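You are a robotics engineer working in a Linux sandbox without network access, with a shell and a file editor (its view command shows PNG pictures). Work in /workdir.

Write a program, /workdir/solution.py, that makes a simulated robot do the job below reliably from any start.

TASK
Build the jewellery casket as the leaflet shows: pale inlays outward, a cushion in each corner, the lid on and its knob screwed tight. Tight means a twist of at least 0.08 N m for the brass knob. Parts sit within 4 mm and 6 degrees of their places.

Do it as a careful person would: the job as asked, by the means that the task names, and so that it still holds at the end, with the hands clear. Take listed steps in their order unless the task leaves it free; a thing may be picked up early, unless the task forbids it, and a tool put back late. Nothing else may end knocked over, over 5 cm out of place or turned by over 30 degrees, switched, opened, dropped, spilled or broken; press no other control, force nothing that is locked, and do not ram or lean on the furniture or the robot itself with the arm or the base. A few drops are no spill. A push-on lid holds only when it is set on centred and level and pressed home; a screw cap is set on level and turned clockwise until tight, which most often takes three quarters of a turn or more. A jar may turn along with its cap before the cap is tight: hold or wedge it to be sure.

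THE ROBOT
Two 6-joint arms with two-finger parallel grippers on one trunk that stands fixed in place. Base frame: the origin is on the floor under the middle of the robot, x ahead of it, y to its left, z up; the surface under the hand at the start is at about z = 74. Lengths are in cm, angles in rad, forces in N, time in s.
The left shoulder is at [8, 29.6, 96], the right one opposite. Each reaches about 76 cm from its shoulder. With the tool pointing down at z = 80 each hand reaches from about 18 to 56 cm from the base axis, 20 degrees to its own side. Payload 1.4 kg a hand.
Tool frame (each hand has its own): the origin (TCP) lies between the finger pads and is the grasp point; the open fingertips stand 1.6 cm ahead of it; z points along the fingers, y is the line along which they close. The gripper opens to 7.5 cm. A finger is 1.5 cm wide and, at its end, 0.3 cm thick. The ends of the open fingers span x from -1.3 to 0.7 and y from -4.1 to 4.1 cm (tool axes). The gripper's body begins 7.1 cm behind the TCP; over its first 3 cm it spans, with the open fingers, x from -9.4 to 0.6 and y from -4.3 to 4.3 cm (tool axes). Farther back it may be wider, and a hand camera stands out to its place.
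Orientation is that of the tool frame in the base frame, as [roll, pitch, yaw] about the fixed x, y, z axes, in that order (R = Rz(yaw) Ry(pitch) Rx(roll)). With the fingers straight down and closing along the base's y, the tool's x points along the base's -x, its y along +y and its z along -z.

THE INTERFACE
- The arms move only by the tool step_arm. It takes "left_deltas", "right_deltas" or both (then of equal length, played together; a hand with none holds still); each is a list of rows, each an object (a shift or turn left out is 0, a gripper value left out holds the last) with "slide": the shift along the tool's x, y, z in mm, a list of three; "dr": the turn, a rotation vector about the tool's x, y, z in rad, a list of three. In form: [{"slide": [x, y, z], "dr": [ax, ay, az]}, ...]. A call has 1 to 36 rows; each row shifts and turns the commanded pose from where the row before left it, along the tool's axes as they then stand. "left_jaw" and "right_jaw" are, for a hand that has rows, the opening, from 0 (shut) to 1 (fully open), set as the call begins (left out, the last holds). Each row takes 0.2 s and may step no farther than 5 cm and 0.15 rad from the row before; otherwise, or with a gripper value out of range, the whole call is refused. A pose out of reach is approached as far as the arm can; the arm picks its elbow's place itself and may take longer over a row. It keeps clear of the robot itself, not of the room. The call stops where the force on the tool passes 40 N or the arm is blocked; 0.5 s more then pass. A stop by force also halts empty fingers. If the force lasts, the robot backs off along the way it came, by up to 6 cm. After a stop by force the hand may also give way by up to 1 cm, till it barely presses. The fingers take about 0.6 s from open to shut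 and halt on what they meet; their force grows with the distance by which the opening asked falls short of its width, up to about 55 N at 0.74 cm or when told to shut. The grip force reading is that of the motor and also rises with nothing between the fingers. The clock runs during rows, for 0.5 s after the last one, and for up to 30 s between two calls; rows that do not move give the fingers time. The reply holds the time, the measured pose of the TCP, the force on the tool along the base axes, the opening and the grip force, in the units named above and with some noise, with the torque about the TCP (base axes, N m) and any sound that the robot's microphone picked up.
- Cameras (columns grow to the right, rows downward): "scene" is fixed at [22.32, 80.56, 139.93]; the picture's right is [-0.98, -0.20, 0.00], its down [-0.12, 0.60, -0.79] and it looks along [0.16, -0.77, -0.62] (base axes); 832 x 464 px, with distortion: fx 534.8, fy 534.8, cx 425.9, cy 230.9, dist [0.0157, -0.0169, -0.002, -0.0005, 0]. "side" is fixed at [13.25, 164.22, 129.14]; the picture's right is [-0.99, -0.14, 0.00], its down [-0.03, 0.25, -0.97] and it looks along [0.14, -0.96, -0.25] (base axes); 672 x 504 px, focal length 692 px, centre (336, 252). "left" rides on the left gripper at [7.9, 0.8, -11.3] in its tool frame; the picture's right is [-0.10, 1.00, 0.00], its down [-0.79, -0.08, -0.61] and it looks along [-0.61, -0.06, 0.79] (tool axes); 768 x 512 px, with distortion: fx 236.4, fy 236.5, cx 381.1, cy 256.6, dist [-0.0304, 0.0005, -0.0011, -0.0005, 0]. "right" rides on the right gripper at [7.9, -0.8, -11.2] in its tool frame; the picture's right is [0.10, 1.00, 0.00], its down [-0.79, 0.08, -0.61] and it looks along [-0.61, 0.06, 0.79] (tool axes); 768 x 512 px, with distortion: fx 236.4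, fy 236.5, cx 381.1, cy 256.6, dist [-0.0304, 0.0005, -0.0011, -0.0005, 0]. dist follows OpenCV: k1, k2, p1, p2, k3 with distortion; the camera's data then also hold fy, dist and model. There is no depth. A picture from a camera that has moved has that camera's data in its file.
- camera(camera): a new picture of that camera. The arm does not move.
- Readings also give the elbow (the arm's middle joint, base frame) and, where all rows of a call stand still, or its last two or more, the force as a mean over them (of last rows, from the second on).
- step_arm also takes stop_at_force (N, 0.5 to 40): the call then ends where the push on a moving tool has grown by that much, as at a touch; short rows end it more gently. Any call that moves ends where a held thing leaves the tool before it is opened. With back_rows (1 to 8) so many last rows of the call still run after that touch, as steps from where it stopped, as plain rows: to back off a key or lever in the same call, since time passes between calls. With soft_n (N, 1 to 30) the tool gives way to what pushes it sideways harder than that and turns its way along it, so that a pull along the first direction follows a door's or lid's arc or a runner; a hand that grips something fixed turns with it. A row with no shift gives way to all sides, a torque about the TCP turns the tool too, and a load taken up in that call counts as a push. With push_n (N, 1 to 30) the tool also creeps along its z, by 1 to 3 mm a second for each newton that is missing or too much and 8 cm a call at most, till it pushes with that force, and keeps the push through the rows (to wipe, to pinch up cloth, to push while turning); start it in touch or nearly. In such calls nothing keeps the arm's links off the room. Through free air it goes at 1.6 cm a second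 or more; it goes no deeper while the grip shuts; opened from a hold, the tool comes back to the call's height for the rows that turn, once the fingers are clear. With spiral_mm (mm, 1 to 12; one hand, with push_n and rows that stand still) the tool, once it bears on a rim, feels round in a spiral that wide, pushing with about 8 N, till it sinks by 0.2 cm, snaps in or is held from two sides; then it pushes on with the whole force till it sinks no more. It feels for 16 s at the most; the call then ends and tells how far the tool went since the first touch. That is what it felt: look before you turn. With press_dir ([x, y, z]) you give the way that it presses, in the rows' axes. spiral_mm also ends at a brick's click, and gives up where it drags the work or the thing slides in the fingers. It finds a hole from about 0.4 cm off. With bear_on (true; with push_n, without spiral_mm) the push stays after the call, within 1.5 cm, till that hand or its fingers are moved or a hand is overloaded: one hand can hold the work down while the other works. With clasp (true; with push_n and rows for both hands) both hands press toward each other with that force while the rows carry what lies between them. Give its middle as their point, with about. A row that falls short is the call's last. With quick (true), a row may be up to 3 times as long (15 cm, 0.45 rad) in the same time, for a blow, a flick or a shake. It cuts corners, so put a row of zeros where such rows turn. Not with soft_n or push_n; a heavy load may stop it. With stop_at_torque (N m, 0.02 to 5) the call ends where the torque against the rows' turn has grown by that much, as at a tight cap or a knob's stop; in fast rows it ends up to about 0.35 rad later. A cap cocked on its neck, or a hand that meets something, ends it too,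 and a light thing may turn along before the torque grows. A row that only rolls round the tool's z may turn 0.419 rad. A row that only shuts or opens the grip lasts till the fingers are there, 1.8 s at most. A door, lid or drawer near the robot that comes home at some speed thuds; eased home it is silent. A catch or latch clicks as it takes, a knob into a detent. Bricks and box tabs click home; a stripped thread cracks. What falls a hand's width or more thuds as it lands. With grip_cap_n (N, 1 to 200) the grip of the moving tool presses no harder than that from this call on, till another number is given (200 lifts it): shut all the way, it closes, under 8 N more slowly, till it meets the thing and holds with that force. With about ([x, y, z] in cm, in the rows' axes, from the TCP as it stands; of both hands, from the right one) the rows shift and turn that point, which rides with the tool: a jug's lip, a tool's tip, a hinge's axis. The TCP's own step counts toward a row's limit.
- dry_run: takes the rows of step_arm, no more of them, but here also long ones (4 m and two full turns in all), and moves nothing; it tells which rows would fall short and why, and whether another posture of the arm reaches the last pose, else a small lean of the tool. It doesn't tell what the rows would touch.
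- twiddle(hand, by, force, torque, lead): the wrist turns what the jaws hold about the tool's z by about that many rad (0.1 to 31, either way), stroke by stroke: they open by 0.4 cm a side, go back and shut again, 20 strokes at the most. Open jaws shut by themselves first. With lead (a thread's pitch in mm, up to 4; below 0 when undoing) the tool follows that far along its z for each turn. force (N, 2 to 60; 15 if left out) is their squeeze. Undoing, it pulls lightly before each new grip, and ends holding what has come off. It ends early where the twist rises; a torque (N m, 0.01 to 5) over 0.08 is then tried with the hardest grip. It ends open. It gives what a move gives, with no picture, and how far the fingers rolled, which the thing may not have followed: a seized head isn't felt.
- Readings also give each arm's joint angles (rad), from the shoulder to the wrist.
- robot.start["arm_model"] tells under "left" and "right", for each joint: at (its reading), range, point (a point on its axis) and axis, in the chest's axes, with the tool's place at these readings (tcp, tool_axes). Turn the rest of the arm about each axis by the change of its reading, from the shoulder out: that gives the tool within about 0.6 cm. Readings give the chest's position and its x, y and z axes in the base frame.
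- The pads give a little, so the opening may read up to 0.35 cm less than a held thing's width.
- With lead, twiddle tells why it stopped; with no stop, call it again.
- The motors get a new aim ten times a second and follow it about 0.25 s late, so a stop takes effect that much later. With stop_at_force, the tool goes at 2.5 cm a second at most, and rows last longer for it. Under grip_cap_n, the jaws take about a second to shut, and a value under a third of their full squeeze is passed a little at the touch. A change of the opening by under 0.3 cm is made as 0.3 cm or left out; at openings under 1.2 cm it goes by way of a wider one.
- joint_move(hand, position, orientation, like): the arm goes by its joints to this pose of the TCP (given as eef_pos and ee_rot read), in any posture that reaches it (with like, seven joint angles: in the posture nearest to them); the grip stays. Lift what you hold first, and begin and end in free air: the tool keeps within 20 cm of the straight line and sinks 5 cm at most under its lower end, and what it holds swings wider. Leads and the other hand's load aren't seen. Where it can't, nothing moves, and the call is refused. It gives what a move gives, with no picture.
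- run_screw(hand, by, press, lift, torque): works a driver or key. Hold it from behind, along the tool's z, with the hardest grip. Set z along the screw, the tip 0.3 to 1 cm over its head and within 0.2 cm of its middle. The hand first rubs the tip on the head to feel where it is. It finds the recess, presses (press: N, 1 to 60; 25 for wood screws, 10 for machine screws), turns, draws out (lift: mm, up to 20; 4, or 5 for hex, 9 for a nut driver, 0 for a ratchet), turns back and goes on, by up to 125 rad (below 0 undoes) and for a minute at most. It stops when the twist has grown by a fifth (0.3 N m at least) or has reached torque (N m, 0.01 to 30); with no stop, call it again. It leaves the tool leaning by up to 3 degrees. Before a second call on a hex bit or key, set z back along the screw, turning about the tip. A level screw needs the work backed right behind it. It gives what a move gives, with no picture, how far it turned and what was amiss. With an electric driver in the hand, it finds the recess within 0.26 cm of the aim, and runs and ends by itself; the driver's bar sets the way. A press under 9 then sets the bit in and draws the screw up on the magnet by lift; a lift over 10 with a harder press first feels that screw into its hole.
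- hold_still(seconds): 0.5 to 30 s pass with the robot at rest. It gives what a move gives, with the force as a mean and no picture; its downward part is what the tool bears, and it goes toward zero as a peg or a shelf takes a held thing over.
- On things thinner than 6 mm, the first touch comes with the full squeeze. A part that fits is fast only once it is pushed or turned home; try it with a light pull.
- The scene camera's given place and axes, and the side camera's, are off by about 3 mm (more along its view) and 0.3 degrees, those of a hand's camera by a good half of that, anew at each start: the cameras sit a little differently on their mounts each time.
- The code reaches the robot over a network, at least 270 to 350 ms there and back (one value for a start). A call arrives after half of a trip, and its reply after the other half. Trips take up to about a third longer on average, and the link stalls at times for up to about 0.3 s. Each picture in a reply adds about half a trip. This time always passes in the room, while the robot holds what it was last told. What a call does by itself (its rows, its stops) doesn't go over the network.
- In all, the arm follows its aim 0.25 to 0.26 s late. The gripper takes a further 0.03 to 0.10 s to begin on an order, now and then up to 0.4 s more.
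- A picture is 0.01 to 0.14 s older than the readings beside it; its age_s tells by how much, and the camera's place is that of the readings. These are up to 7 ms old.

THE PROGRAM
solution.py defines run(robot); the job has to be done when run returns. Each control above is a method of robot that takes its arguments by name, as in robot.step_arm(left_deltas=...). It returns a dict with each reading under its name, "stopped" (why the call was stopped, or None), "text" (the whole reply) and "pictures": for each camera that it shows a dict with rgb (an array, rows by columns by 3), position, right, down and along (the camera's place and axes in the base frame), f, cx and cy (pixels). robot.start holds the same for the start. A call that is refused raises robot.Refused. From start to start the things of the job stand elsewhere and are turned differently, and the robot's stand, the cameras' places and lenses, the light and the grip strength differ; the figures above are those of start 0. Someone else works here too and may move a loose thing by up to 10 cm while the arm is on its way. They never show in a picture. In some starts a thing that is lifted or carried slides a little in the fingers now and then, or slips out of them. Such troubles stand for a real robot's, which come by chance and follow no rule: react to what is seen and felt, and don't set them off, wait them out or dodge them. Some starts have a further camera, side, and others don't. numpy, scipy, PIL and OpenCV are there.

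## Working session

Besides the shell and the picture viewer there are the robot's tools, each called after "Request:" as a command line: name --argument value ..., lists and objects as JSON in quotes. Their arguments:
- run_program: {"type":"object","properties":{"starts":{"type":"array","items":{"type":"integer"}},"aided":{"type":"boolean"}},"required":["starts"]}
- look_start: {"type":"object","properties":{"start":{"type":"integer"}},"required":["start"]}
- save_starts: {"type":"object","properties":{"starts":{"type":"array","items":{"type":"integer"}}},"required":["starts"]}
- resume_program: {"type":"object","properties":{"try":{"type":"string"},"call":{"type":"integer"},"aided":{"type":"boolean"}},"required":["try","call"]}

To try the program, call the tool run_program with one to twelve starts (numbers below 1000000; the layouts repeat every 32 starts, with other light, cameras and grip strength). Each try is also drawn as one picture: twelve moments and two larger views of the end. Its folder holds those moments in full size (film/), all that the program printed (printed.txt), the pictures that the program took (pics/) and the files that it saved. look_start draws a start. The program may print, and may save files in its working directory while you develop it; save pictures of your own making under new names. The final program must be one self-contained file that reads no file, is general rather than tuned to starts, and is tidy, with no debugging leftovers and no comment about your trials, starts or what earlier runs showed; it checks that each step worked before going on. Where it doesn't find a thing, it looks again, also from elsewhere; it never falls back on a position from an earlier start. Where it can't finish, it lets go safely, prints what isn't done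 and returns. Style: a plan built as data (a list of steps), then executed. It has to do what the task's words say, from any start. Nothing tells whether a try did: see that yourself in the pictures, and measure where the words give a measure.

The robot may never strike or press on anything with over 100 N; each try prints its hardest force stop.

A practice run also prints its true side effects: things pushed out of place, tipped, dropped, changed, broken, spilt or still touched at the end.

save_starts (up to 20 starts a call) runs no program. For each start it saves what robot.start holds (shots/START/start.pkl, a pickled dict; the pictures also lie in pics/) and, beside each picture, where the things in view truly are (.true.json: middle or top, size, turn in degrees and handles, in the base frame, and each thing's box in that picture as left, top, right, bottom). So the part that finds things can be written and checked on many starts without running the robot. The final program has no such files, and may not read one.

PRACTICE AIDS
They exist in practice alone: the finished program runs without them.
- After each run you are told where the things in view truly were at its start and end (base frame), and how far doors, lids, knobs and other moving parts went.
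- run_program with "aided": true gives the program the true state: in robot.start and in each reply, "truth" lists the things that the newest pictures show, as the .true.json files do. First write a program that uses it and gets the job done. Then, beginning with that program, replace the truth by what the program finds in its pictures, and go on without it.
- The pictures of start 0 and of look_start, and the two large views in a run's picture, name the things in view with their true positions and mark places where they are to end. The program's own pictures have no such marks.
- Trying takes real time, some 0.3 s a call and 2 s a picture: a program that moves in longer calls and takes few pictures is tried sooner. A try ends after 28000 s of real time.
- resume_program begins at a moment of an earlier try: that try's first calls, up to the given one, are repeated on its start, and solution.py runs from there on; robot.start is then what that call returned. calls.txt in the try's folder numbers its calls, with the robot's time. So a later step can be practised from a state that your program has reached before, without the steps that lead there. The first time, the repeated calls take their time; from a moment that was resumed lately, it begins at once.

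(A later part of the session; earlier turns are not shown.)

```bash
cd /workdir; cat src/work.py
```

```text
from plan import *

# ---------------------------------------------------------------- taking and placing parts

CLEARANCE = 0.055
# How far a held part may have shifted and turned in the fingers between two looks.
IN_HAND = [0.06, 0.04, 0.05, 0.006, 0.01, 0.008]
# The grip under which the fingers slip round a tight knob, and the twist that shows it to be tight (N, N m).
TWIST_GRIP, TIGHT = 16, 0.11


class Search:
    """Where a seat may truly be against where it is seen: across, along and turned, in its own frame."""

    def __init__(self, half):
        self.half = half
        spread = np.array([0.04, 0.04, min(0.025 / half[1], 0.015)])
        self.guesses = np.random.default_rng(0).standard_t(3, (1500, 3)) * spread
        self.weight = np.ones(len(self.guesses))

    def chance(self, tried, blur):
        """For each attempt and each guess, how likely the part is to go in."""
        off = np.abs(tried[:, None] - self.guesses)
        excess = off[..., :2] + off[..., 2:] * self.half[::-1] - CLEARANCE
        return (0.5 - 0.5 * np.tanh(excess / blur)).prod(-1)

    def best(self):
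        options = self.guesses[:300] * (1, 1, 0.7)
        return options[(self.chance(options, 0.04) @ self.weight).argmax()]

    def blocked(self, tried):
        self.weight *= 1 - 0.85 * self.chance(tried[None], 0.025)[0]


def fit_in_place(body, views, bodies, sigma, prior=None):
    """Fits a part that should be at rest close to a known pose; gives how well the views bear it out."""
    align(body, views, bodies, [body], sigma, (6, 3, 2), prior)
    return merit(body, views, bodies)


def hides_felt(view, body, bodies):
    """Whether the felt that lies behind a body is indeed hidden."""
    lo, hi = body.shape.bounds
    P, eye = apply(body.T, lo + (hi - lo) * grid(*[np.arange(0.15, 0.9, 0.1)] * 3)), view.T[:3, 3]
    P, others = P[view.shows(P)], [b for b in bodies if b is not body]
    length, material, _, _ = cast(others, eye, P - eye)
    P = P[(material == FELT) & (length > 1)]
    return len(P) < 20 or view.sample(view.project(P)[None], felt_and_velvet(view))[0, :, 0].mean() < 0.55


def inspect(hand, body):
    """Looks at a part from close by, and puts its pose right."""
    world, before, view = hand.world, body.T, hand.look()
    if body.name in STREWN:
        refine(body, [view], world.bodies, span=0.45 if view.sure else 1.35)
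        if body.merit < 0.1:
            body.T = before
            refine(body, [view], world.bodies, resting_poses(world.S, body), 1.35)
        there = body.merit > 0.03 or agreement(body, [view], world.bodies)[1] < 15
    else:
        sigma = [0.1, 0.1, 0.01, 0.002, 0.002 if body.shape is LID else 0.03, 0.02]
        body.merit = fit_in_place(body, [view], world.bodies, sigma)
        there = hides_felt(view, body, world.bodies)
    note('inspect', body.name, there, body.merit, body.margin, agreement(body, [view], world.bodies)[1], twist(before, body.T) * MM, body=body)  # dev
    if not there:
        world.bodies.remove(body)
        raise Trouble(f'the {body.name} is not where it was seen')
    if body.merit < 0.03:
        body.T = before
    distance, angle = apart(before, body.T)
    if distance > 1.5 or angle > 0.3:
        raise Replan(f'the {body.name} lies otherwise than it seemed')


def fit_held(hand, sigma):
    """Looks how the held part lies in the hand; sigma is along and about the tool's axes at the pads."""
    check_grip(hand)
    body, bodies, views = hand.held, hand.world.bodies, [hand.look(), hand.overview()]
    tool, pad = views[0].tool, inv(hand.grip) @ PAD
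    R, before = pad[:3, :3], body.T
    root = np.block([[R, np.cross(pad[:3, 3], R.T).T], [np.zeros((3, 3)), R]]) * sigma
    fit_in_place(body, views, bodies, root)
    near, (score, count) = body.T, agreement(body, views, bodies)
    slides = grid((-0.1, 0, 0.1), (0,), (0,)) @ tool[:3, :3].T
    slides = (slides[:, None] - np.arange(0.1, 1.3, 0.08)[:, None] * unit(Z - tool[2, 1] * tool[:3, 1])).reshape(-1, 3)
    best_fit(body, views, bodies, [before], slides, root)
    gain = agreement(body, views, bodies)[0][0] - score[0]
    note('held', score[0], count, twist(hand.grip @ pad, inv(tool) @ near @ pad) * MM, 'gain', gain, twist(near, body.T)[:3] * 10)  # dev
    if gain < 2.5 + 0.03 * count:
        body.T = near
    else: note('EVENT', 'slid', score[0], count, gain, twist(near, body.T) * MM)  # dev
    note('heldpose', body=body)  # dev
    hand.grip = inv(tool) @ body.T
    return views


def pick(hand, body, pinch):
    """Takes a part and lifts it clear."""
    kind = KINDS[body.name]

    def goal():
        lean, cost = stance(hand, kind, body.T, pinch, (0, 1.5), pinch[:3, 3])
        if np.isinf(cost):
            raise Unreachable(f'the {body.name} is out of reach that way')
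        return leant(hand, body.T, (pinch @ PAD)[:3, 3], lean) @ pinch

    hand.commands(hand.route(goal()))
    hand.rebase()
    hand.travel(hand.raised(goal()), jaw=kind.opening)
    inspect(hand, body)
    hand.go(hand.raised(goal(), apply(body.T, body.shape.P)[:, 2].max() + 0.5), step=1.2)
    inspect(hand, body)
    T = goal()
    hand.go(shifted(T, 0.2 * (body.name == 'lid') * Z), step=0.8)
    hand.nudge(T, within=0.1, landing=False)
    if body.name == 'lid' or hand.tool[2, 3] < T[2, 3] - 0.25:
        hand.swing(T[2, 3] - hand.tool[2, 3] - 0.35 * (body.name == 'lid'), np.eye(4))
        hand.relax()
    hand.look()
    pad, lean = inv(hand.tool) @ body.T @ pinch @ PAD, apart(body.T @ pinch, T)[1]
    if lean > 3 * DEG:
        # A hard grip would wedge a leaning board in its slot: it is drawn out lightly first.
        hand.set_jaw(0, 3)
        outward = unit((T[:3, 2] - body.T[:3, :3] @ pinch[:3, 2]) * (1, 1, 0))
        hand.go(shifted(hand.tool, 1.8 * Z + 0.25 * outward), step=0.06, free=False)
        note('drawn', lean / DEG, hand.gap, hand.squeeze)  # dev
    hand.set_jaw(0, kind.force)
    if not kind.fits(hand.gap):
        hand.set_jaw(kind.opening)
        raise Trouble(f'the fingers did not close on the {body.name}')
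    squared = frame(pad[:3, 3] * (1, 0, 1), ry(np.arctan2(pad[0, 2], pad[2, 2])))
    hand.hold(body, squared @ inv(pinch @ PAD))
    hand.go(shifted(hand.tool, 1.5 * Z), step=0.5, free=False)
    hand.rise()
    fit_held(hand, [0.1, 0.05, 0.08 + lean / 2, 0.01, 0.01, 0.015])


def aim(hand, seat, level, views):
    """The seat as the parts that take the held one at that level truly stand."""
    world, gates = hand.world, KINDS[hand.held.name].gates
    _, name, points = ([gates[0]] + [gate for gate in gates if gate[0] > level - 0.4])[-1]
    if not name:
        return seat
    points, shifts = apply(seat, np.c_[points, np.full(len(points), gates[0][0])]), []
    for point in points:
        host = min(world.fitted(name), key=lambda b: np.linalg.norm(b.middle() - point))
        if views[0].sure:
            fit_in_place(host, views, world.bodies, [0.03, 0.03, 0.005, 0.003, 0.003, 0.1 / host.shape.bounds[1, 1] / 4], host.T)
        shifts.append(apply(host.T @ inv(host.seat), point) - point)
    arms, shifts = (points - points.mean(0)) * (1, 1, 0), np.array(shifts) * (1, 1, 0)
    turn = np.cross(arms, shifts)[:, 2].sum() / ((arms ** 2).sum() + 1e-6)
    note('aim', name, shifts[:, :2].ravel() * 10, turn / DEG)  # dev
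    return twisted(seat, np.r_[shifts.mean(0), 0, 0, turn])


def height(hand, seat):
    """How far the highest end of the held part's lower edge is above the seat."""
    ends = hand.held.shape.bounds[1, 1] * np.array([-Y, Y])
    return apply(hand.tool @ hand.grip, ends)[:, 2].max() - seat[2, 3]


def check_grip(hand):
    """Makes sure that the fingers still have what they took."""
    body = hand.held
    if hand.gap < KINDS[body.name].width and not KINDS[body.name].fits(hand.gap):
        hand.held, hand.load = None, np.zeros(3)
        hand.world.bodies.remove(body)
        raise Trouble(f'the {body.name} has slipped from the fingers')


def sink(hand, seat, rider):
    """Lowers the held part into its seat for as long as it follows; gives the height at which it stays."""
    for _ in range(8):
        level = max(height(hand, seat) - 1.4, -0.45)
        hand.go(shifted(seat, level * Z) @ inv(rider), step=0.3, free=False)
        note('sink', level, height(hand, seat), hand.force)  # dev
        if level < -0.4 or height(hand, seat) > level + 0.6:
            break
    hand.look(learn=False)
    return hand.held.T[2, 3] - seat[2, 3]


def hover(hand, seat, level, slant):
    """Brings the held part just over a level above its seat; gives the seat as it is seen from there."""
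    for _ in range(2):
        J = hand.chain.jacobian(hand.q, hand.grip[:3, 3])
        hand.go(shifted(seat, level * Z + 0.6 * J[:3, 1] / J[2, 1]) @ inv(hand.grip @ slant), step=0.4)
        target = aim(hand, seat, level, fit_held(hand, IN_HAND))
        if apart(hand.held.T @ slant, shifted(target, level * Z))[0] < 1.5:
            break
    return target


def insert(hand, seat):
    """Feels the held part into its seat: sets it down where the seat most likely is, till it goes in."""
    body, kind = hand.held, KINDS[hand.held.name]
    level, half = kind.gates[0][0], body.shape.bounds[1, :2] if body.name != 'post' else np.full(2, 0.43)
    lean, _ = stance(hand, kind, seat, inv(hand.grip), (0, level + 0.8), np.zeros(3))
    slant = inv(leant(hand, seat, np.zeros(3), lean)) @ seat
    hand.travel(shifted(seat, (level + 1.6) * Z) @ inv(hand.grip @ slant))
    fit_held(hand, IN_HAND)
    search, drift, target, misfits = Search(half), np.zeros(3), None, 0
    note('insert', body.name, 'lean', lean / DEG, 'q', hand.q)  # dev
    for attempt in range(40):
        if target is None or attempt % 6 == 0:
            target = hover(hand, seat, level, slant)
        entry, rider, wish = shifted(target, level * Z), hand.grip @ slant, search.best()
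        x, y, yaw = wish - drift
        hand.nudge(entry @ frame((x, y, 0), rz(yaw)), rider, 0.03 + 0.002 * half[1], half[1])
        hand.swing(-height(hand, entry) - 0.7, rider)
        check_grip(hand)
        read = twist(np.eye(4), inv(entry) @ hand.tool @ rider)  # dev
        view = hand.look(learn=False)
        landed = twist(np.eye(4), inv(entry) @ view.tool @ rider)
        note('landed', 'wish', wish * (10, 10, 57), 'seen', landed * MM, 'read', read[:3] * 10, body=body)  # dev
        before = height(hand, entry)
        if landed[2] > -0.3:
            hand.swing(-1.5, rider)
        given = before - height(hand, entry)
        entered = given > 0.22 or landed[2] - given < -0.3
        left = sink(hand, target, rider) if entered else level + landed[2]
        note('pushed', given * 10)  # dev
        if entered: note('sunk', attempt, left * 10, twist(np.eye(4), inv(target) @ body.T) * MM, body=body)  # dev
        if left < 0.15 or lean > 0 and left < level - 0.45:
            return left
        if abs(left - level) > 0.35:
            hand.go(shifted(hand.tool, max(level + 0.8 - left, 0.6) * Z), step=0.3, free=False)
            target, misfits = None, misfits + 1
            if misfits > 4:
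                break
        search.blocked(landed[[0, 1, 5]])
        drift += (landed[[0, 1, 5]] - wish).clip(-0.15, 0.15) / min(attempt + 2, 4)
    raise Trouble(f'the {body.name} does not go in')


def lower(hand, T):
    """Brings the held part down to a pose that needs no feeling for."""
    hand.travel(shifted(T, 1.5 * Z) @ inv(hand.grip))
    fit_held(hand, IN_HAND)
    hand.go(shifted(T, 0.5 * Z) @ inv(hand.grip), step=0.4)
    hand.nudge(T, hand.grip, 0.07)
    hand.swing(-height(hand, T) - 0.1, hand.grip)


def start_thread(hand, seat):
    """Lets the held knob down over its stud and gives it a first turn."""
    level = KINDS['knob'].gates[0][0]
    hand.travel(shifted(seat, (level + 1.6) * Z) @ inv(hand.grip))
    fit_held(hand, IN_HAND)
    for x, y in (0, 0), (0.2, 0), (-0.2, 0), (0, 0.2), (0, -0.2), (0, 0):
        target = hover(hand, seat, level, np.eye(4))
        hand.nudge(shifted(target, (x, y, level)), hand.grip, 0.05)
        hand.swing(-height(hand, target) - 0.5, hand.grip)
        hand.look(learn=False)
        note('landed', twist(target, hand.held.T) * MM, body=hand.held)  # dev
        if hand.held.T[2, 3] < target[2, 3] + level - 0.07:
            turns = [target @ frame(0.2 * Z, rz(-angle * DEG)) @ inv(hand.grip) for angle in range(5, 46, 5)]
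            return hand.follow([T for T in turns if strain(hand, T) < np.inf] or turns[:1], free=False)
    raise Trouble('the knob does not go onto its stud')


def knob_height(hand, knob):
    """Looks how high the knob stands on its stud."""
    world, view = hand.world, hand.look()
    lid, = world.fitted('lid')
    lid.T = frame((*lid.T[:2, 3], lid.seat[2, 3]), rz(heading(lid.T)))
    fit_in_place(lid, [view], world.bodies, [0.2, 0.2, 0.01, 0.002, 0.002, 0.04])
    knob.T = lid.T @ frame((LID_TOP + 0.25) * Z)
    knob.merit = fit_in_place(knob, [view], world.bodies, [0.03, 0.03, 0.4, 0.01, 0.01, 0.01])
    note('knob', (knob.T[2, 3] - lid.T[2, 3] - LID_TOP) * 10, knob.merit, 'lid', merit(lid, [view], world.bodies), twist(lid.seat, lid.T) * MM, body=knob)  # dev
    return knob.T[2, 3] - lid.T[2, 3] - LID_TOP


def best_stroke(hands, knob):
    """The hand that turns the knob most easily, its pinch, and the angles at which a stroke begins and ends."""
    world, options = hands[0].world, []
    axis, cloud = frame(knob.T[:3, 3]), world.cloud(knob.T[:3, 3], [knob], 25)
    for hand, pinch in product(hands, pinches([2.05 * Z], [0], range(0, 46, 5), (0, 0, 1.1))):
        ring = [axis @ frame(R=rz(angle * DEG)) @ pinch for angle in range(-180, 181, 15)]
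        costs = [strain(hand, shifted(T, Z)) for T in ring]
        costs = [cost if cost < 20 and min(world.room(T, 2.4, 3.6, cloud)) > 0.3 else np.inf for cost, T in zip(costs, ring)]
        options += [(max(costs[k:k + n + 1]) + 12 * (1 + pinch[2, 2]) + 24 / n, hand, pinch, 15 * (k + n) - 180, 15 * k - 180)
                    for n in range(2, 9) for k in range(25 - n)]
    cost, *stroke = min(options, key=lambda option: option[0])
    if np.isinf(cost):
        raise Trouble('no hand can turn the knob')
    return stroke


def screw(hand, knob, pinch, first, last):
    """Turns the knob clockwise, stroke by stroke, till it is down and has twice stood up to the twist."""
    lid, = hand.world.fitted('lid')

    def poses(start, end, step=4):
        axis = frame((*(lid.T[:2, 3] + lid.seat[:2, 3]) / 2, lid.seat[2, 3] + LID_TOP))
        return [axis @ frame(R=rz(angle * DEG)) @ pinch for angle in np.linspace(start, end, 2 + abs(end - start) // step)[1:]]

    note('screw', hand.side, np.arccos(-pinch[2, 2]) / DEG, first, last)  # dev
    hand.travel(shifted(poses(first, first)[0], 2.2 * Z), jaw=3.6)
    knob_height(hand, knob)
    hand.go(poses(first, first)[0], step=0.6)
    start, twists, held, down = first, [], 0, 0
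    for k in range(13 * 360 // (first - last)):
        if k % 5 == 4:
            hand.rebase()
        gap = knob_height(hand, knob)
        down += (first - last) * (gap < 0.05 and knob.merit > 0.1)
        if gap < 0.16 and held > 1 or down > 900:
            return
        hand.set_jaw(0, TWIST_GRIP)
        if not KINDS['knob'].fits(hand.gap):
            raise Trouble('the fingers did not close on the knob')
        hand.follow(poses(start, last), free=False)
        twists.append(hand.reply[hand.side + '_torque'][2])
        held = held + 1 if len(twists) > 2 and twists[-1] > np.median(twists[:-1]) + TIGHT else 0
        note('stroke', len(twists), twists[-1], held, hand.gap, hand.squeeze, (hand.command - hand.q)[5] * 1e3, hand.force)  # dev
        hand.relax()
        hand.set_jaw(3.6)
        start = last + 30 if held else first
        hand.follow(poses(last, start, 7))
    raise Trouble('the knob does not get tight')


def check_lid(hand, lid):
    """Looks whether the lid still sits well; if not, it finds how it lies and counts it as loose."""
    world, views, seat = hand.world, [hand.look(), hand.overview()], lid.seat
    starts = [shifted(seat, z * Z) @ frame(R=rz(yaw * DEG)) for z, turns in ((0, range(-6, 7, 3)), (0.5, range(-30, 10, 3)))
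              for yaw in turns]
    worth = fit_in_place(lid, views, world.bodies, [0.3, 0.3, 0.1, 0.01, 0.01, 0.05])
    if worth < 0.15:
        best_fit(lid, views, world.bodies, starts, grid(*[np.arange(-2, 2.1, 0.2)] * 2, (0,)), [0.2, 0.2, 0.2, 0.03, 0.03, 0.03])
    off = twist(seat, lid.T)
    note('lid', worth, merit(lid, views, world.bodies), off * MM, body=lid)  # dev
    if np.hypot(*off[:2]) > 0.22 or abs(off[5]) > 3.5 * DEG or off[2] > 0.2:
        lid.seat = None


def settle(hand, body, target):
    """Looks where a part that was let go at a target has come to rest; tells whether it is there."""
    world, views = hand.world, [hand.look(), hand.overview()]
    body.T = target
    worth, near = fit_in_place(body, views, world.bodies, [0.15, 0.15, 0.02, 0.005, 0.005, 0.05]), body.T
    score, count = agreement(body, views, world.bodies)
    shifts = grid(*[np.arange(-0.3, 0.31, 0.15)] * 2, np.arange(0.3, KINDS[body.name].gates[0][0] + 0.4, 0.15))
    best_fit(body, views, world.bodies, [target], shifts, [0.15, 0.15, 0.15, 0.03, 0.03, 0.05])
    gain = agreement(body, views, world.bodies)[0][0] - score[0]
    note('left', body.name, worth, count, twist(target, near) * MM, 'gain', gain, twist(target, body.T) * MM)  # dev
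    if gain < 8 + 90 * max(worth, 0) or body.T[2, 3] < target[2, 3] + 0.25:
        body.T = near
    note('leftpose', body=body)  # dev
    return body.T is near


def place(move):
    """Puts the held part at its target, lets go, and checks that it stays there."""
    hand, body, target = move.hand, move.body, move.target
    kind, left = KINDS[body.name], 0
    if not move.final:
        lower(hand, shifted(target, -0.1 * Z))
    elif body.name == 'cushion':
        tool = target @ inv(hand.grip)
        lower(hand, shifted(target, (RIM_Z - 0.1 - apply(tool, hand_corners(hand.gap))[:, 2].min()) * Z))
    elif body.name == 'knob':
        start_thread(hand, target)
    else:
        left = insert(hand, target)
    if left > 0.15:
        # The board leans in the mouth of its grooves: pushed upright between loose fingers, it slides down.
        across, sine = target[:3, 0], abs(body.T[:3, 2] @ target[:3, 0])
        way = across * ((target[:3, 3] - apply(hand.tool, PAD[:3, 3])) @ across)
        hand.let_go(kind.width + 0.45 + 1.7 * sine)
        hand.go(shifted(hand.tool, way + 0.3 * unit(way)), step=0.15)
        hand.set_jaw(kind.opening)
    else:
        hand.let_go(kind.opening - 0.7 * move.final)
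    hand.rise(hand.world.ceiling() + 0.5)
    if body.name == 'knob' and move.final:
        if knob_height(hand, body) > 0.75 or body.merit < 0.05:
            raise Trouble('the knob has not stayed on its stud')
    elif not settle(hand, body, target):
        raise Trouble(f'the {body.name} has not gone all the way down')
    if move.final:
        body.seat = target


def haul(hand, T, shift):
    """Takes the mat by its holed strip at T and slides it, pulling as hard as that turns out to take."""
    world = hand.world
    hand.rebase()
    hand.travel(hand.raised(T), jaw=4.4)
    for goal in hand.raised(T, STRIP_Z + 0.6), T:
        hand.look()
        hand.go(goal, step=0.8)
    hand.set_jaw(0)
    start = hand.tool
    try:
        for _ in range(45):
            done = (hand.tool - start)[:3, 3] * (1, 1, 0)
            step = (shift - done) * min(1, 1.5 / np.linalg.norm(shift - done))
            if (shift - done) @ unit(shift) < 0.4 or not 2.3 < hand.gap < 3.5 or np.linalg.norm(hand.load) > 30:
                break
            hand.follow(between(shifted(start, done), shifted(start, done + step), 0.3), free=False)
            hand.load = hand.load + 1.3 * (done + step - (hand.tool - start)[:3, 3]) * (1, 1, 0)
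            note('hauled', twist(start, hand.tool) * MM, hand.load, hand.force, hand.gap)  # dev
    finally:
        world.move_bench(shifted(world.S, (hand.tool - start)[:3, 3] * (1, 1, 0)))
        hand.load = np.zeros(3)
        hand.relax()
        hand.set_jaw(4.4)
        hand.rise()


def track_bench(hand, pivot):
    """Looks with the fixed camera how the mat has turned about the point that it was slid by."""
    world, view = hand.world, hand.overview(aligned=False)
    guess, sigma = world.S, [0.5, 0.5, 0.001, 0.0001, 0.0001, 0.03]
    starts = [frame(pivot, rz(angle * DEG)) @ frame(-pivot) @ guess for angle in np.arange(-15, 15.1, 1.5)]
    best_fit(world.bench, [view], [world.table, world.bench], starts, grid(*[np.arange(-1.2, 1.3, 0.3)] * 2, (0,)), sigma)
    for _ in range(2):
        world.move_bench(frame(world.bench.T[:3, 3] * (1, 1, 0), rz(heading(world.bench.T))))
        share, count = align(world.bench, [view], world.bodies, [world.bench], sigma, (3, 2))
    world.move_bench(frame(world.bench.T[:3, 3] * (1, 1, 0), rz(heading(world.bench.T))))
    note('tracked', share, count, twist(guess, world.S) * MM, 'S', world.S[:2, 3], heading(world.S) / DEG)  # dev
    if share < 0.4:
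        raise Trouble('the mat is not seen where it should be')


def put_down(hand):
    """Stands the held part on bare felt, wherever the hand does so most easily."""
    body, world = hand.held, hand.world
    check_grip(hand)

    def awkwardness(T):
        tool = T @ inv(hand.grip)
        room, above = world.room(tool, hand.gap, KINDS[body.name].opening, world.cloud(T[:3, 3], [body]))
        return strain(hand, tool) + strain(hand, shifted(tool, 2 * Z)) + 30 * (room < 0.15 or above < 0.1)

    spots = free_spots(world, body, [frame(R=rz(yaw * DEG)) for yaw in range(0, 360, 45)])
    if not spots:
        raise Trouble(f'there is no room to set the {body.name} down')
    place(Move(hand, body, 0, min(spots, key=awkwardness), False))
```

```bash
cd /workdir; cat src/plan.py
```

```text
from dataclasses import dataclass, replace
from scipy.optimize import linear_sum_assignment
from hand import *

# ---------------------------------------------------------------- the kinds of parts


@dataclass
class Kind:
    """How one kind of part is held and where it goes."""
    shape: Shape
    seats: list       # its places in the bench frame
    turns: int        # in how many ways, turned about z, it sits alike
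    pinches: list     # tool poses in its own frame
    width: float      # between the fingers
    opening: float    # of the fingers as they come and go
    gates: list       # height above the seat at which it enters, the parts that take it there, and where
    force: float = 200
    thin: bool = False

    def fits(self, gap):
        """Whether fingers that stand so far apart can be holding it."""
        return max(0.8 * self.width - 0.25, 0.15) < gap < self.width + 0.6


def pinches(places, yaws, pitches, pad=(0, 0, 1.0)):
    """Tool poses that bring a point of the pads to those places, leant about the closing line."""
    return [frame(place, downward(yaw * DEG, pitch * DEG)) @ frame(-np.array(pad))
            for place in places for yaw in yaws for pitch in pitches]


def board(shape, seats, turns, offsets, depth, host, *more_gates):
    """A panel or divider: pinched by its faces near the top and let down into grooves at both ends."""
    thick, long, tall = shape.bounds[1]
    return Kind(shape, [frame((x, y, FLOOR_Z), rz(yaw * DEG)) for x, y, yaw in seats], turns,
                pinches([(0, y, tall - depth) for y in offsets], (-90, 90), range(-30, 41, 10)), 2 * thick,
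                2 * thick + 1.6, [(PANEL_TALL, host, [(0, -long), (0, long)]), *more_gates], thin=True)


PAD = frame(1.0 * Z)
SQUARE, ROUND = range(0, 360, 90), range(0, 360, 30)
KINDS = {
    'post': Kind(POST, [frame((a * HOLE_X, b * HOLE_Y, FLOOR_Z - TENON_TALL), rz(k * np.pi / 2))
                        for k, (a, b) in enumerate(CORNERS)], 1,
                 pinches([(POST_TALL - 2.2) * Z], SQUARE, range(-30, 41, 5))
                 + pinches([(POST_TALL - 1.6) * Z], SQUARE, [*range(-135, -40, 10), *range(45, 136, 10)], (0, 0, 1.45)),
                 2 * POST_HALF, 3.3, [(TENON_TALL, None, [])]),
    'long panel': board(LONG_PANEL, [(HOLE_X, 0, 180), (-HOLE_X, 0, 0)], 1, (-4, 0, 4), 1.3, 'post'),
    'short panel': board(SHORT_PANEL, [(0, -HOLE_Y, 90), (0, HOLE_Y, -90)], 1, (-2, 0, 2), 1.3, 'post'),
    'long divider': board(LONG_DIVIDER, [(0, 0, 0)], 2, (-4.4, 0, 4.4), 0.9, 'short panel'),
    'cross divider': board(CROSS_DIVIDER, [(0, -SLOT_Y, 90), (0, SLOT_Y, 90)], 2, (-2.6, -1.5, 1.5, 2.6), 0.8,
                           'long panel', (DIVIDER_TALL, 'long divider', [(0, 0)])),
    'cushion': Kind(CUSHION, [frame((a * 2.65, b * 5.17, FLOOR_Z)) for a, b in CORNERS], 4,
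                    pinches([(CUSHION_TALL - 0.6) * Z], SQUARE, range(-30, 41, 10), (0, 0, 1.35)),
                    4.3, 6.2, [(2.9, None, [])], force=8),
    'lid': Kind(LID, [frame((RIM_Z - LID_PLUG) * Z)], 2,
                [H for pitch in range(0, 41, 5) for H in
                 pinches([(LID_TOP + 0.1 + 0.004 * pitch) * Z], ROUND, [pitch], (min(0.025 * pitch, 0.5), 0, 1.6))],
                0.44, 2.0, [(LID_PLUG, 'post', [(a * HOLE_X, b * HOLE_Y) for a, b in CORNERS])]),
    'knob': Kind(KNOB, [frame((RIM_Z - LID_PLUG + LID_TOP) * Z)], 12,
                 pinches([1.85 * Z], ROUND, range(0, 41, 10), (0, 0, 1.1)),
                 2.4, 3.8, [(STUD_TOP - LID_TOP, 'lid', [(0, 0)])], force=20),
}
KINDS['lid with knob'] = replace(KINDS['lid'], pinches=[frame(LID_TOP * Z) @ H for H in KINDS['knob'].pinches],
                                 width=2.4, opening=3.8, force=25)

# ---------------------------------------------------------------- choosing hand, pinch and place

# Where the casket's base is best worked on, and the point of the bench frame that the mat's weight bears on.
WORK_PLACE, MAT_MIDDLE = (46, 4), (-3, 1, 0)


@dataclass
class Move:
    """A hand takes a body by a pinch to a target: a seat if final, else a spot to take it anew from."""
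    hand: Hand
    body: Body
    grasp: int
    target: np.ndarray
    final: bool

    @property
    def pinch(self):
        return KINDS[self.body.name].pinches[self.grasp]


def strain(hand, T):
    """How near to its limits the arm is with the tool at T; infinite beyond them."""
    q = hand.joints_for(T, np.zeros(6), 2)
    spare = np.minimum(q - hand.chain.limits[:, 0], hand.chain.limits[:, 1] - q)
    spare[2] = q[2] - 0.33
    if spare.min() < 0.07:
        return np.inf
    return ((0.12 / spare) ** 2).sum() + max(0, 2.5 - body_distance(hand.chain.forward(q))) ** 2 / 2


def leant(hand, T, pivot, angle):
    """A board at T, leant toward the arm about the line along it through a point of its own."""
    away = np.sign(T[:2, 0] @ (T[:2, 3] - hand.chain.base[:2]))
    return T @ frame(pivot, ry(-away * angle)) @ frame(-pivot)


def stance(hand, kind, T, pinch, heights, pivot):
    """The least lean at which the hand has the part so high above T, and the strain at it."""
    for lean in np.arange(0, 29 if kind.thin else 1, 2) * DEG:
        tool = leant(hand, T, pivot, lean) @ pinch
        if hand.chain.inverse(tool)[2] > -0.4:
            total = strain(hand, shifted(tool, max(heights) * Z))
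            if total < (2.2 if kind.thin else 12):
                return lean, total + strain(hand, shifted(tool, min(heights) * Z))
    return 0, np.inf


def ratings(hands, body, T, final=False):
    """For each hand and pinch, how awkward it is to hold the body at T."""
    world, kind = hands[0].world, KINDS[body.name]
    others, own = world.cloud(T[:3, 3], [body]), apply(T, body.shape.P)
    heights = (kind.gates[0][0] * (body.name == 'cushion'), kind.gates[0][0] + 0.8) if final else (0, 1.5)
    costs = np.full((len(hands), len(kind.pinches)), np.inf)
    for j, pinch in enumerate(kind.pinches):
        tool = shifted(T @ pinch, (heights[0] + 0.7 * (heights[0] > 0)) * Z)
        if tool[2, 2] > -0.45:
            continue
        for i, hand in enumerate(hands):
            lean, cost = stance(hand, kind, T, pinch, heights, np.zeros(3) if final else pinch[:3, 3])
            if final and body.name == 'knob':
                cost += strain(hand, T @ frame(R=rz(-45 * DEG)) @ pinch)
            costs[i, j] = cost + lean / DEG * (0.8 if final else 0.3)
        if np.isfinite(costs[:, j]).any():
            room, above = world.room(tool, kind.width, kind.opening - 0.7 * final, others)
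            room = min(room, world.room(tool, kind.opening, kind.opening, own)[0] + 0.2 * (body.name != 'cushion'))
            aside = np.abs((pinch @ PAD)[1, 3]) * kind.thin
            looking_away = ramp(tool[:2, 0] @ (world.S[:2, 3] - tool[:2, 3]), 0, 20)
            costs[:, j] += (6 * (1 + tool[2, 2]) + 0.15 * aside + 1.5 * looking_away + (0.5 / room) ** 2
                            if room > 0.15 and above > 0.1 else np.inf)
    return costs


def picking_costs(hands, body):
    costs = ratings(hands, body, body.T)
    for hand, j in body.barred:
        costs[hands.index(hand), j] = np.inf
    return costs


def free_spots(world, body, rests, count=3):
    """Poses on bare felt, apart from each other, where a part can be set down in one of the given ways."""
    cell, cloud = 0.5, apply(inv(world.S), world.cloud(world.S[:3, 3], [body], 60))
    xs, ys = np.arange(MAT_X[0], MAT_X[1], cell), np.arange(-MAT_Y, MAT_Y, cell)
    free = np.pad(np.ones((len(xs) - 2, len(ys) - 2), np.uint8), 1)
    for x, y, z in cloud[cloud[:, 2] > MAT_Z + 0.3]:
        cv2.circle(free, (round((y - ys[0]) / cell), round((x - xs[0]) / cell)), round(0.25 * (z - MAT_Z) / cell), 0, -1)
    for b in (b for b in world.bodies if b is not body and b.name in ('lid', 'bench')):
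        half = (7.2, 9.6) if b.name == 'bench' else b.shape.bounds[1, :2]
        corners = apply(inv(world.S) @ b.T, np.c_[np.array(CORNERS) * half, np.zeros(4)])
        cv2.fillConvexPoly(free, np.round((corners[:, 1::-1] - (ys[0], xs[0])) / cell).astype(np.int32), 0)
    clear = np.pad(cell * cv2.distanceTransform(free, cv2.DIST_L2, 5), 40)
    P, poses = apply(world.S, grid(xs, ys, (MAT_Z,))).reshape(len(xs), len(ys), 3), []
    for rest in rests:
        cells = np.unique(np.round(apply(rest, body.shape.P)[:, :2] / cell).astype(int) + 40, axis=0)
        room = np.min([clear[i:i + len(xs), j:j + len(ys)] for i, j in cells], 0)
        worth = np.where(room > 1.1, np.minimum(room, 3.5), -99) - 0.06 * np.hypot(P[..., 0] - 38, P[..., 1])
        for _ in range(count):
            if worth.max() > -50:
                spot = P[np.unravel_index(worth.argmax(), worth.shape)]
                poses.append(frame(spot, world.S[:3, :3]) @ rest)
                worth[np.linalg.norm(P - spot, axis=2) < 9] = -99
    return poses


def standing_spots(world, body):
    turn = 360 // min(KINDS[body.name].turns, 4)
    return free_spots(world, body, [frame(R=rz(yaw * DEG)) for yaw in range(0, turn, 45)])


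def detour(hands, body, picking, placing):
    """The first leg of the best way to a seat by way of one or two new holds, or None."""
    world, stages = hands[0].world, [standing_spots(hands[0].world, body)]
    if body.name == 'post' and not upright(body.T):
        stages.append(free_spots(world, body, [frame(POST_HALF * Z, rz(yaw * DEG) @ ry(np.pi / 2) @ rz(roll * DEG)) @ frame(-3.5 * Z)
                                               for yaw in range(0, 360, 45) for roll in SQUARE], 1))
    goals = [(costs, 0) for costs in placing]
    for poses in filter(len, stages):
        stops = [ratings(hands, body, T) for T in poses]
        goals = [(costs, min((costs + goal).min() + rest for goal, rest in goals)) for costs in stops]
        totals = np.array([picking + costs + rest for costs, rest in goals])
        if np.isfinite(totals).any():
            k, i, j = np.unravel_index(totals.argmin(), totals.shape)
            return Move(hands[i], body, j, poses[k], False)
    return None


def free_seats(world, name):
    """The seats of that kind that are still empty, the farthest first."""
    seats = [world.S @ seat for seat in KINDS[name].seats]
    return sorted((T for T in seats if all(apart(T, b.seat)[0] > 1 for b in world.fitted(name))), key=lambda T: -T[0, 3])


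def choose(hands, bodies, farthest_first=True):
    """The next move for one of these parts of a kind, or None if none can be brought nearer its seat."""
    if not bodies:
        return None
    world, name = hands[0].world, bodies[0].name
    kind, seats = KINDS[name], free_seats(world, name)
    seats = seats if farthest_first else seats[::-1][:max(len(bodies), 2)]
    seats = [[T @ frame(R=rz(2 * np.pi * k / kind.turns)) for k in range(kind.turns)] for T in seats]
    picking = np.array([picking_costs(hands, body) for body in bodies])
    placing = np.array([[ratings(hands, bodies[0], T, True) for T in turned_ways] for turned_ways in seats])
    totals = placing[:, None] + picking[None, :, None]
    best = totals.min((2, 3, 4))
    stuck = np.isinf(picking).all((1, 2))
    for s, b in zip(*linear_sum_assignment(np.minimum(best, 25) + 25 * stuck)):
        note('choose', name, s, b, best)  # dev
        if best[s, b] < 25:
            k, i, j = np.unravel_index(totals[s, b].argmin(), totals[s, b].shape)
            return Move(hands[i], bodies[b], j, seats[s][k], True)
        move = None if stuck[b] else detour(hands, bodies[b], picking[b], placing[s])
        if move:
            return move
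    return None


def shelve(hands, body):
    """A move that stands the part on bare felt, or None."""
    return detour(hands, body, picking_costs(hands, body), [0])


def working_shift(world):
    """How far the mat has still to be drawn for all on it to be in easy reach."""
    x, y, _ = world.S[:3, 3]
    nearer = x - WORK_PLACE[0]
    return np.array([-nearer, np.clip(WORK_PLACE[1] - y, 0.4 * nearer, 1.2 * nearer), 0]) * (nearer > 2.5)


def in_the_way(world):
    """The loose parts that the mat would shove or drag off the table as it is drawn nearer."""
    def swept(body):
        P = apply(inv(world.S) @ body.T, body.shape.P)
        return P[:, 0].min() < MAT_X[0] + 6 or P[:, 1].max() > MAT_Y - 1

    return [b for b in world.parts() if not world.rides(b) and swept(b)]


def best_haul(hands, shift):
    """The hand, and its pose on the holed strip, that slides the mat by that much most easily and most squarely."""
    world, options = hands[0].world, []
    cloud = world.cloud(apply(world.S, STRIP_X * X), [world.bench], 30)
    for pinch in pinches([(STRIP_X, y, STRIP_Z - 0.35) for y in np.arange(-7.5, 9.1, 1.5)], (-90, 90), (-20, -10, 0, 10, 20)):
        T = world.S @ pinch
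        room, above = world.room(T, 2.8, 4.4, cloud)
        askew = np.cross(T[:3, 3] - apply(world.S, MAT_MIDDLE), unit(shift))[2]
        if room > 0.25 and above > 0.1:
            options += [(sum(strain(hand, shifted(T, d)) for d in (0 * Z, 3 * Z, shift, shift + 3 * Z)) / 2
                         + (askew / 4) ** 2 + (0.6 / room) ** 2 + 12 * (1 + T[2, 2]), hand, T) for hand in hands]
    cost, hand, T = min(options, key=lambda option: option[0], default=(np.inf, None, None))
    note('haul', cost, hand and hand.side, hand and apply(inv(world.S), T[:3, 3]), hand and T[:3, 0], shift)  # dev
    if np.isinf(cost):
        raise Trouble('no hand can get hold of the mat')
    return hand, T
```

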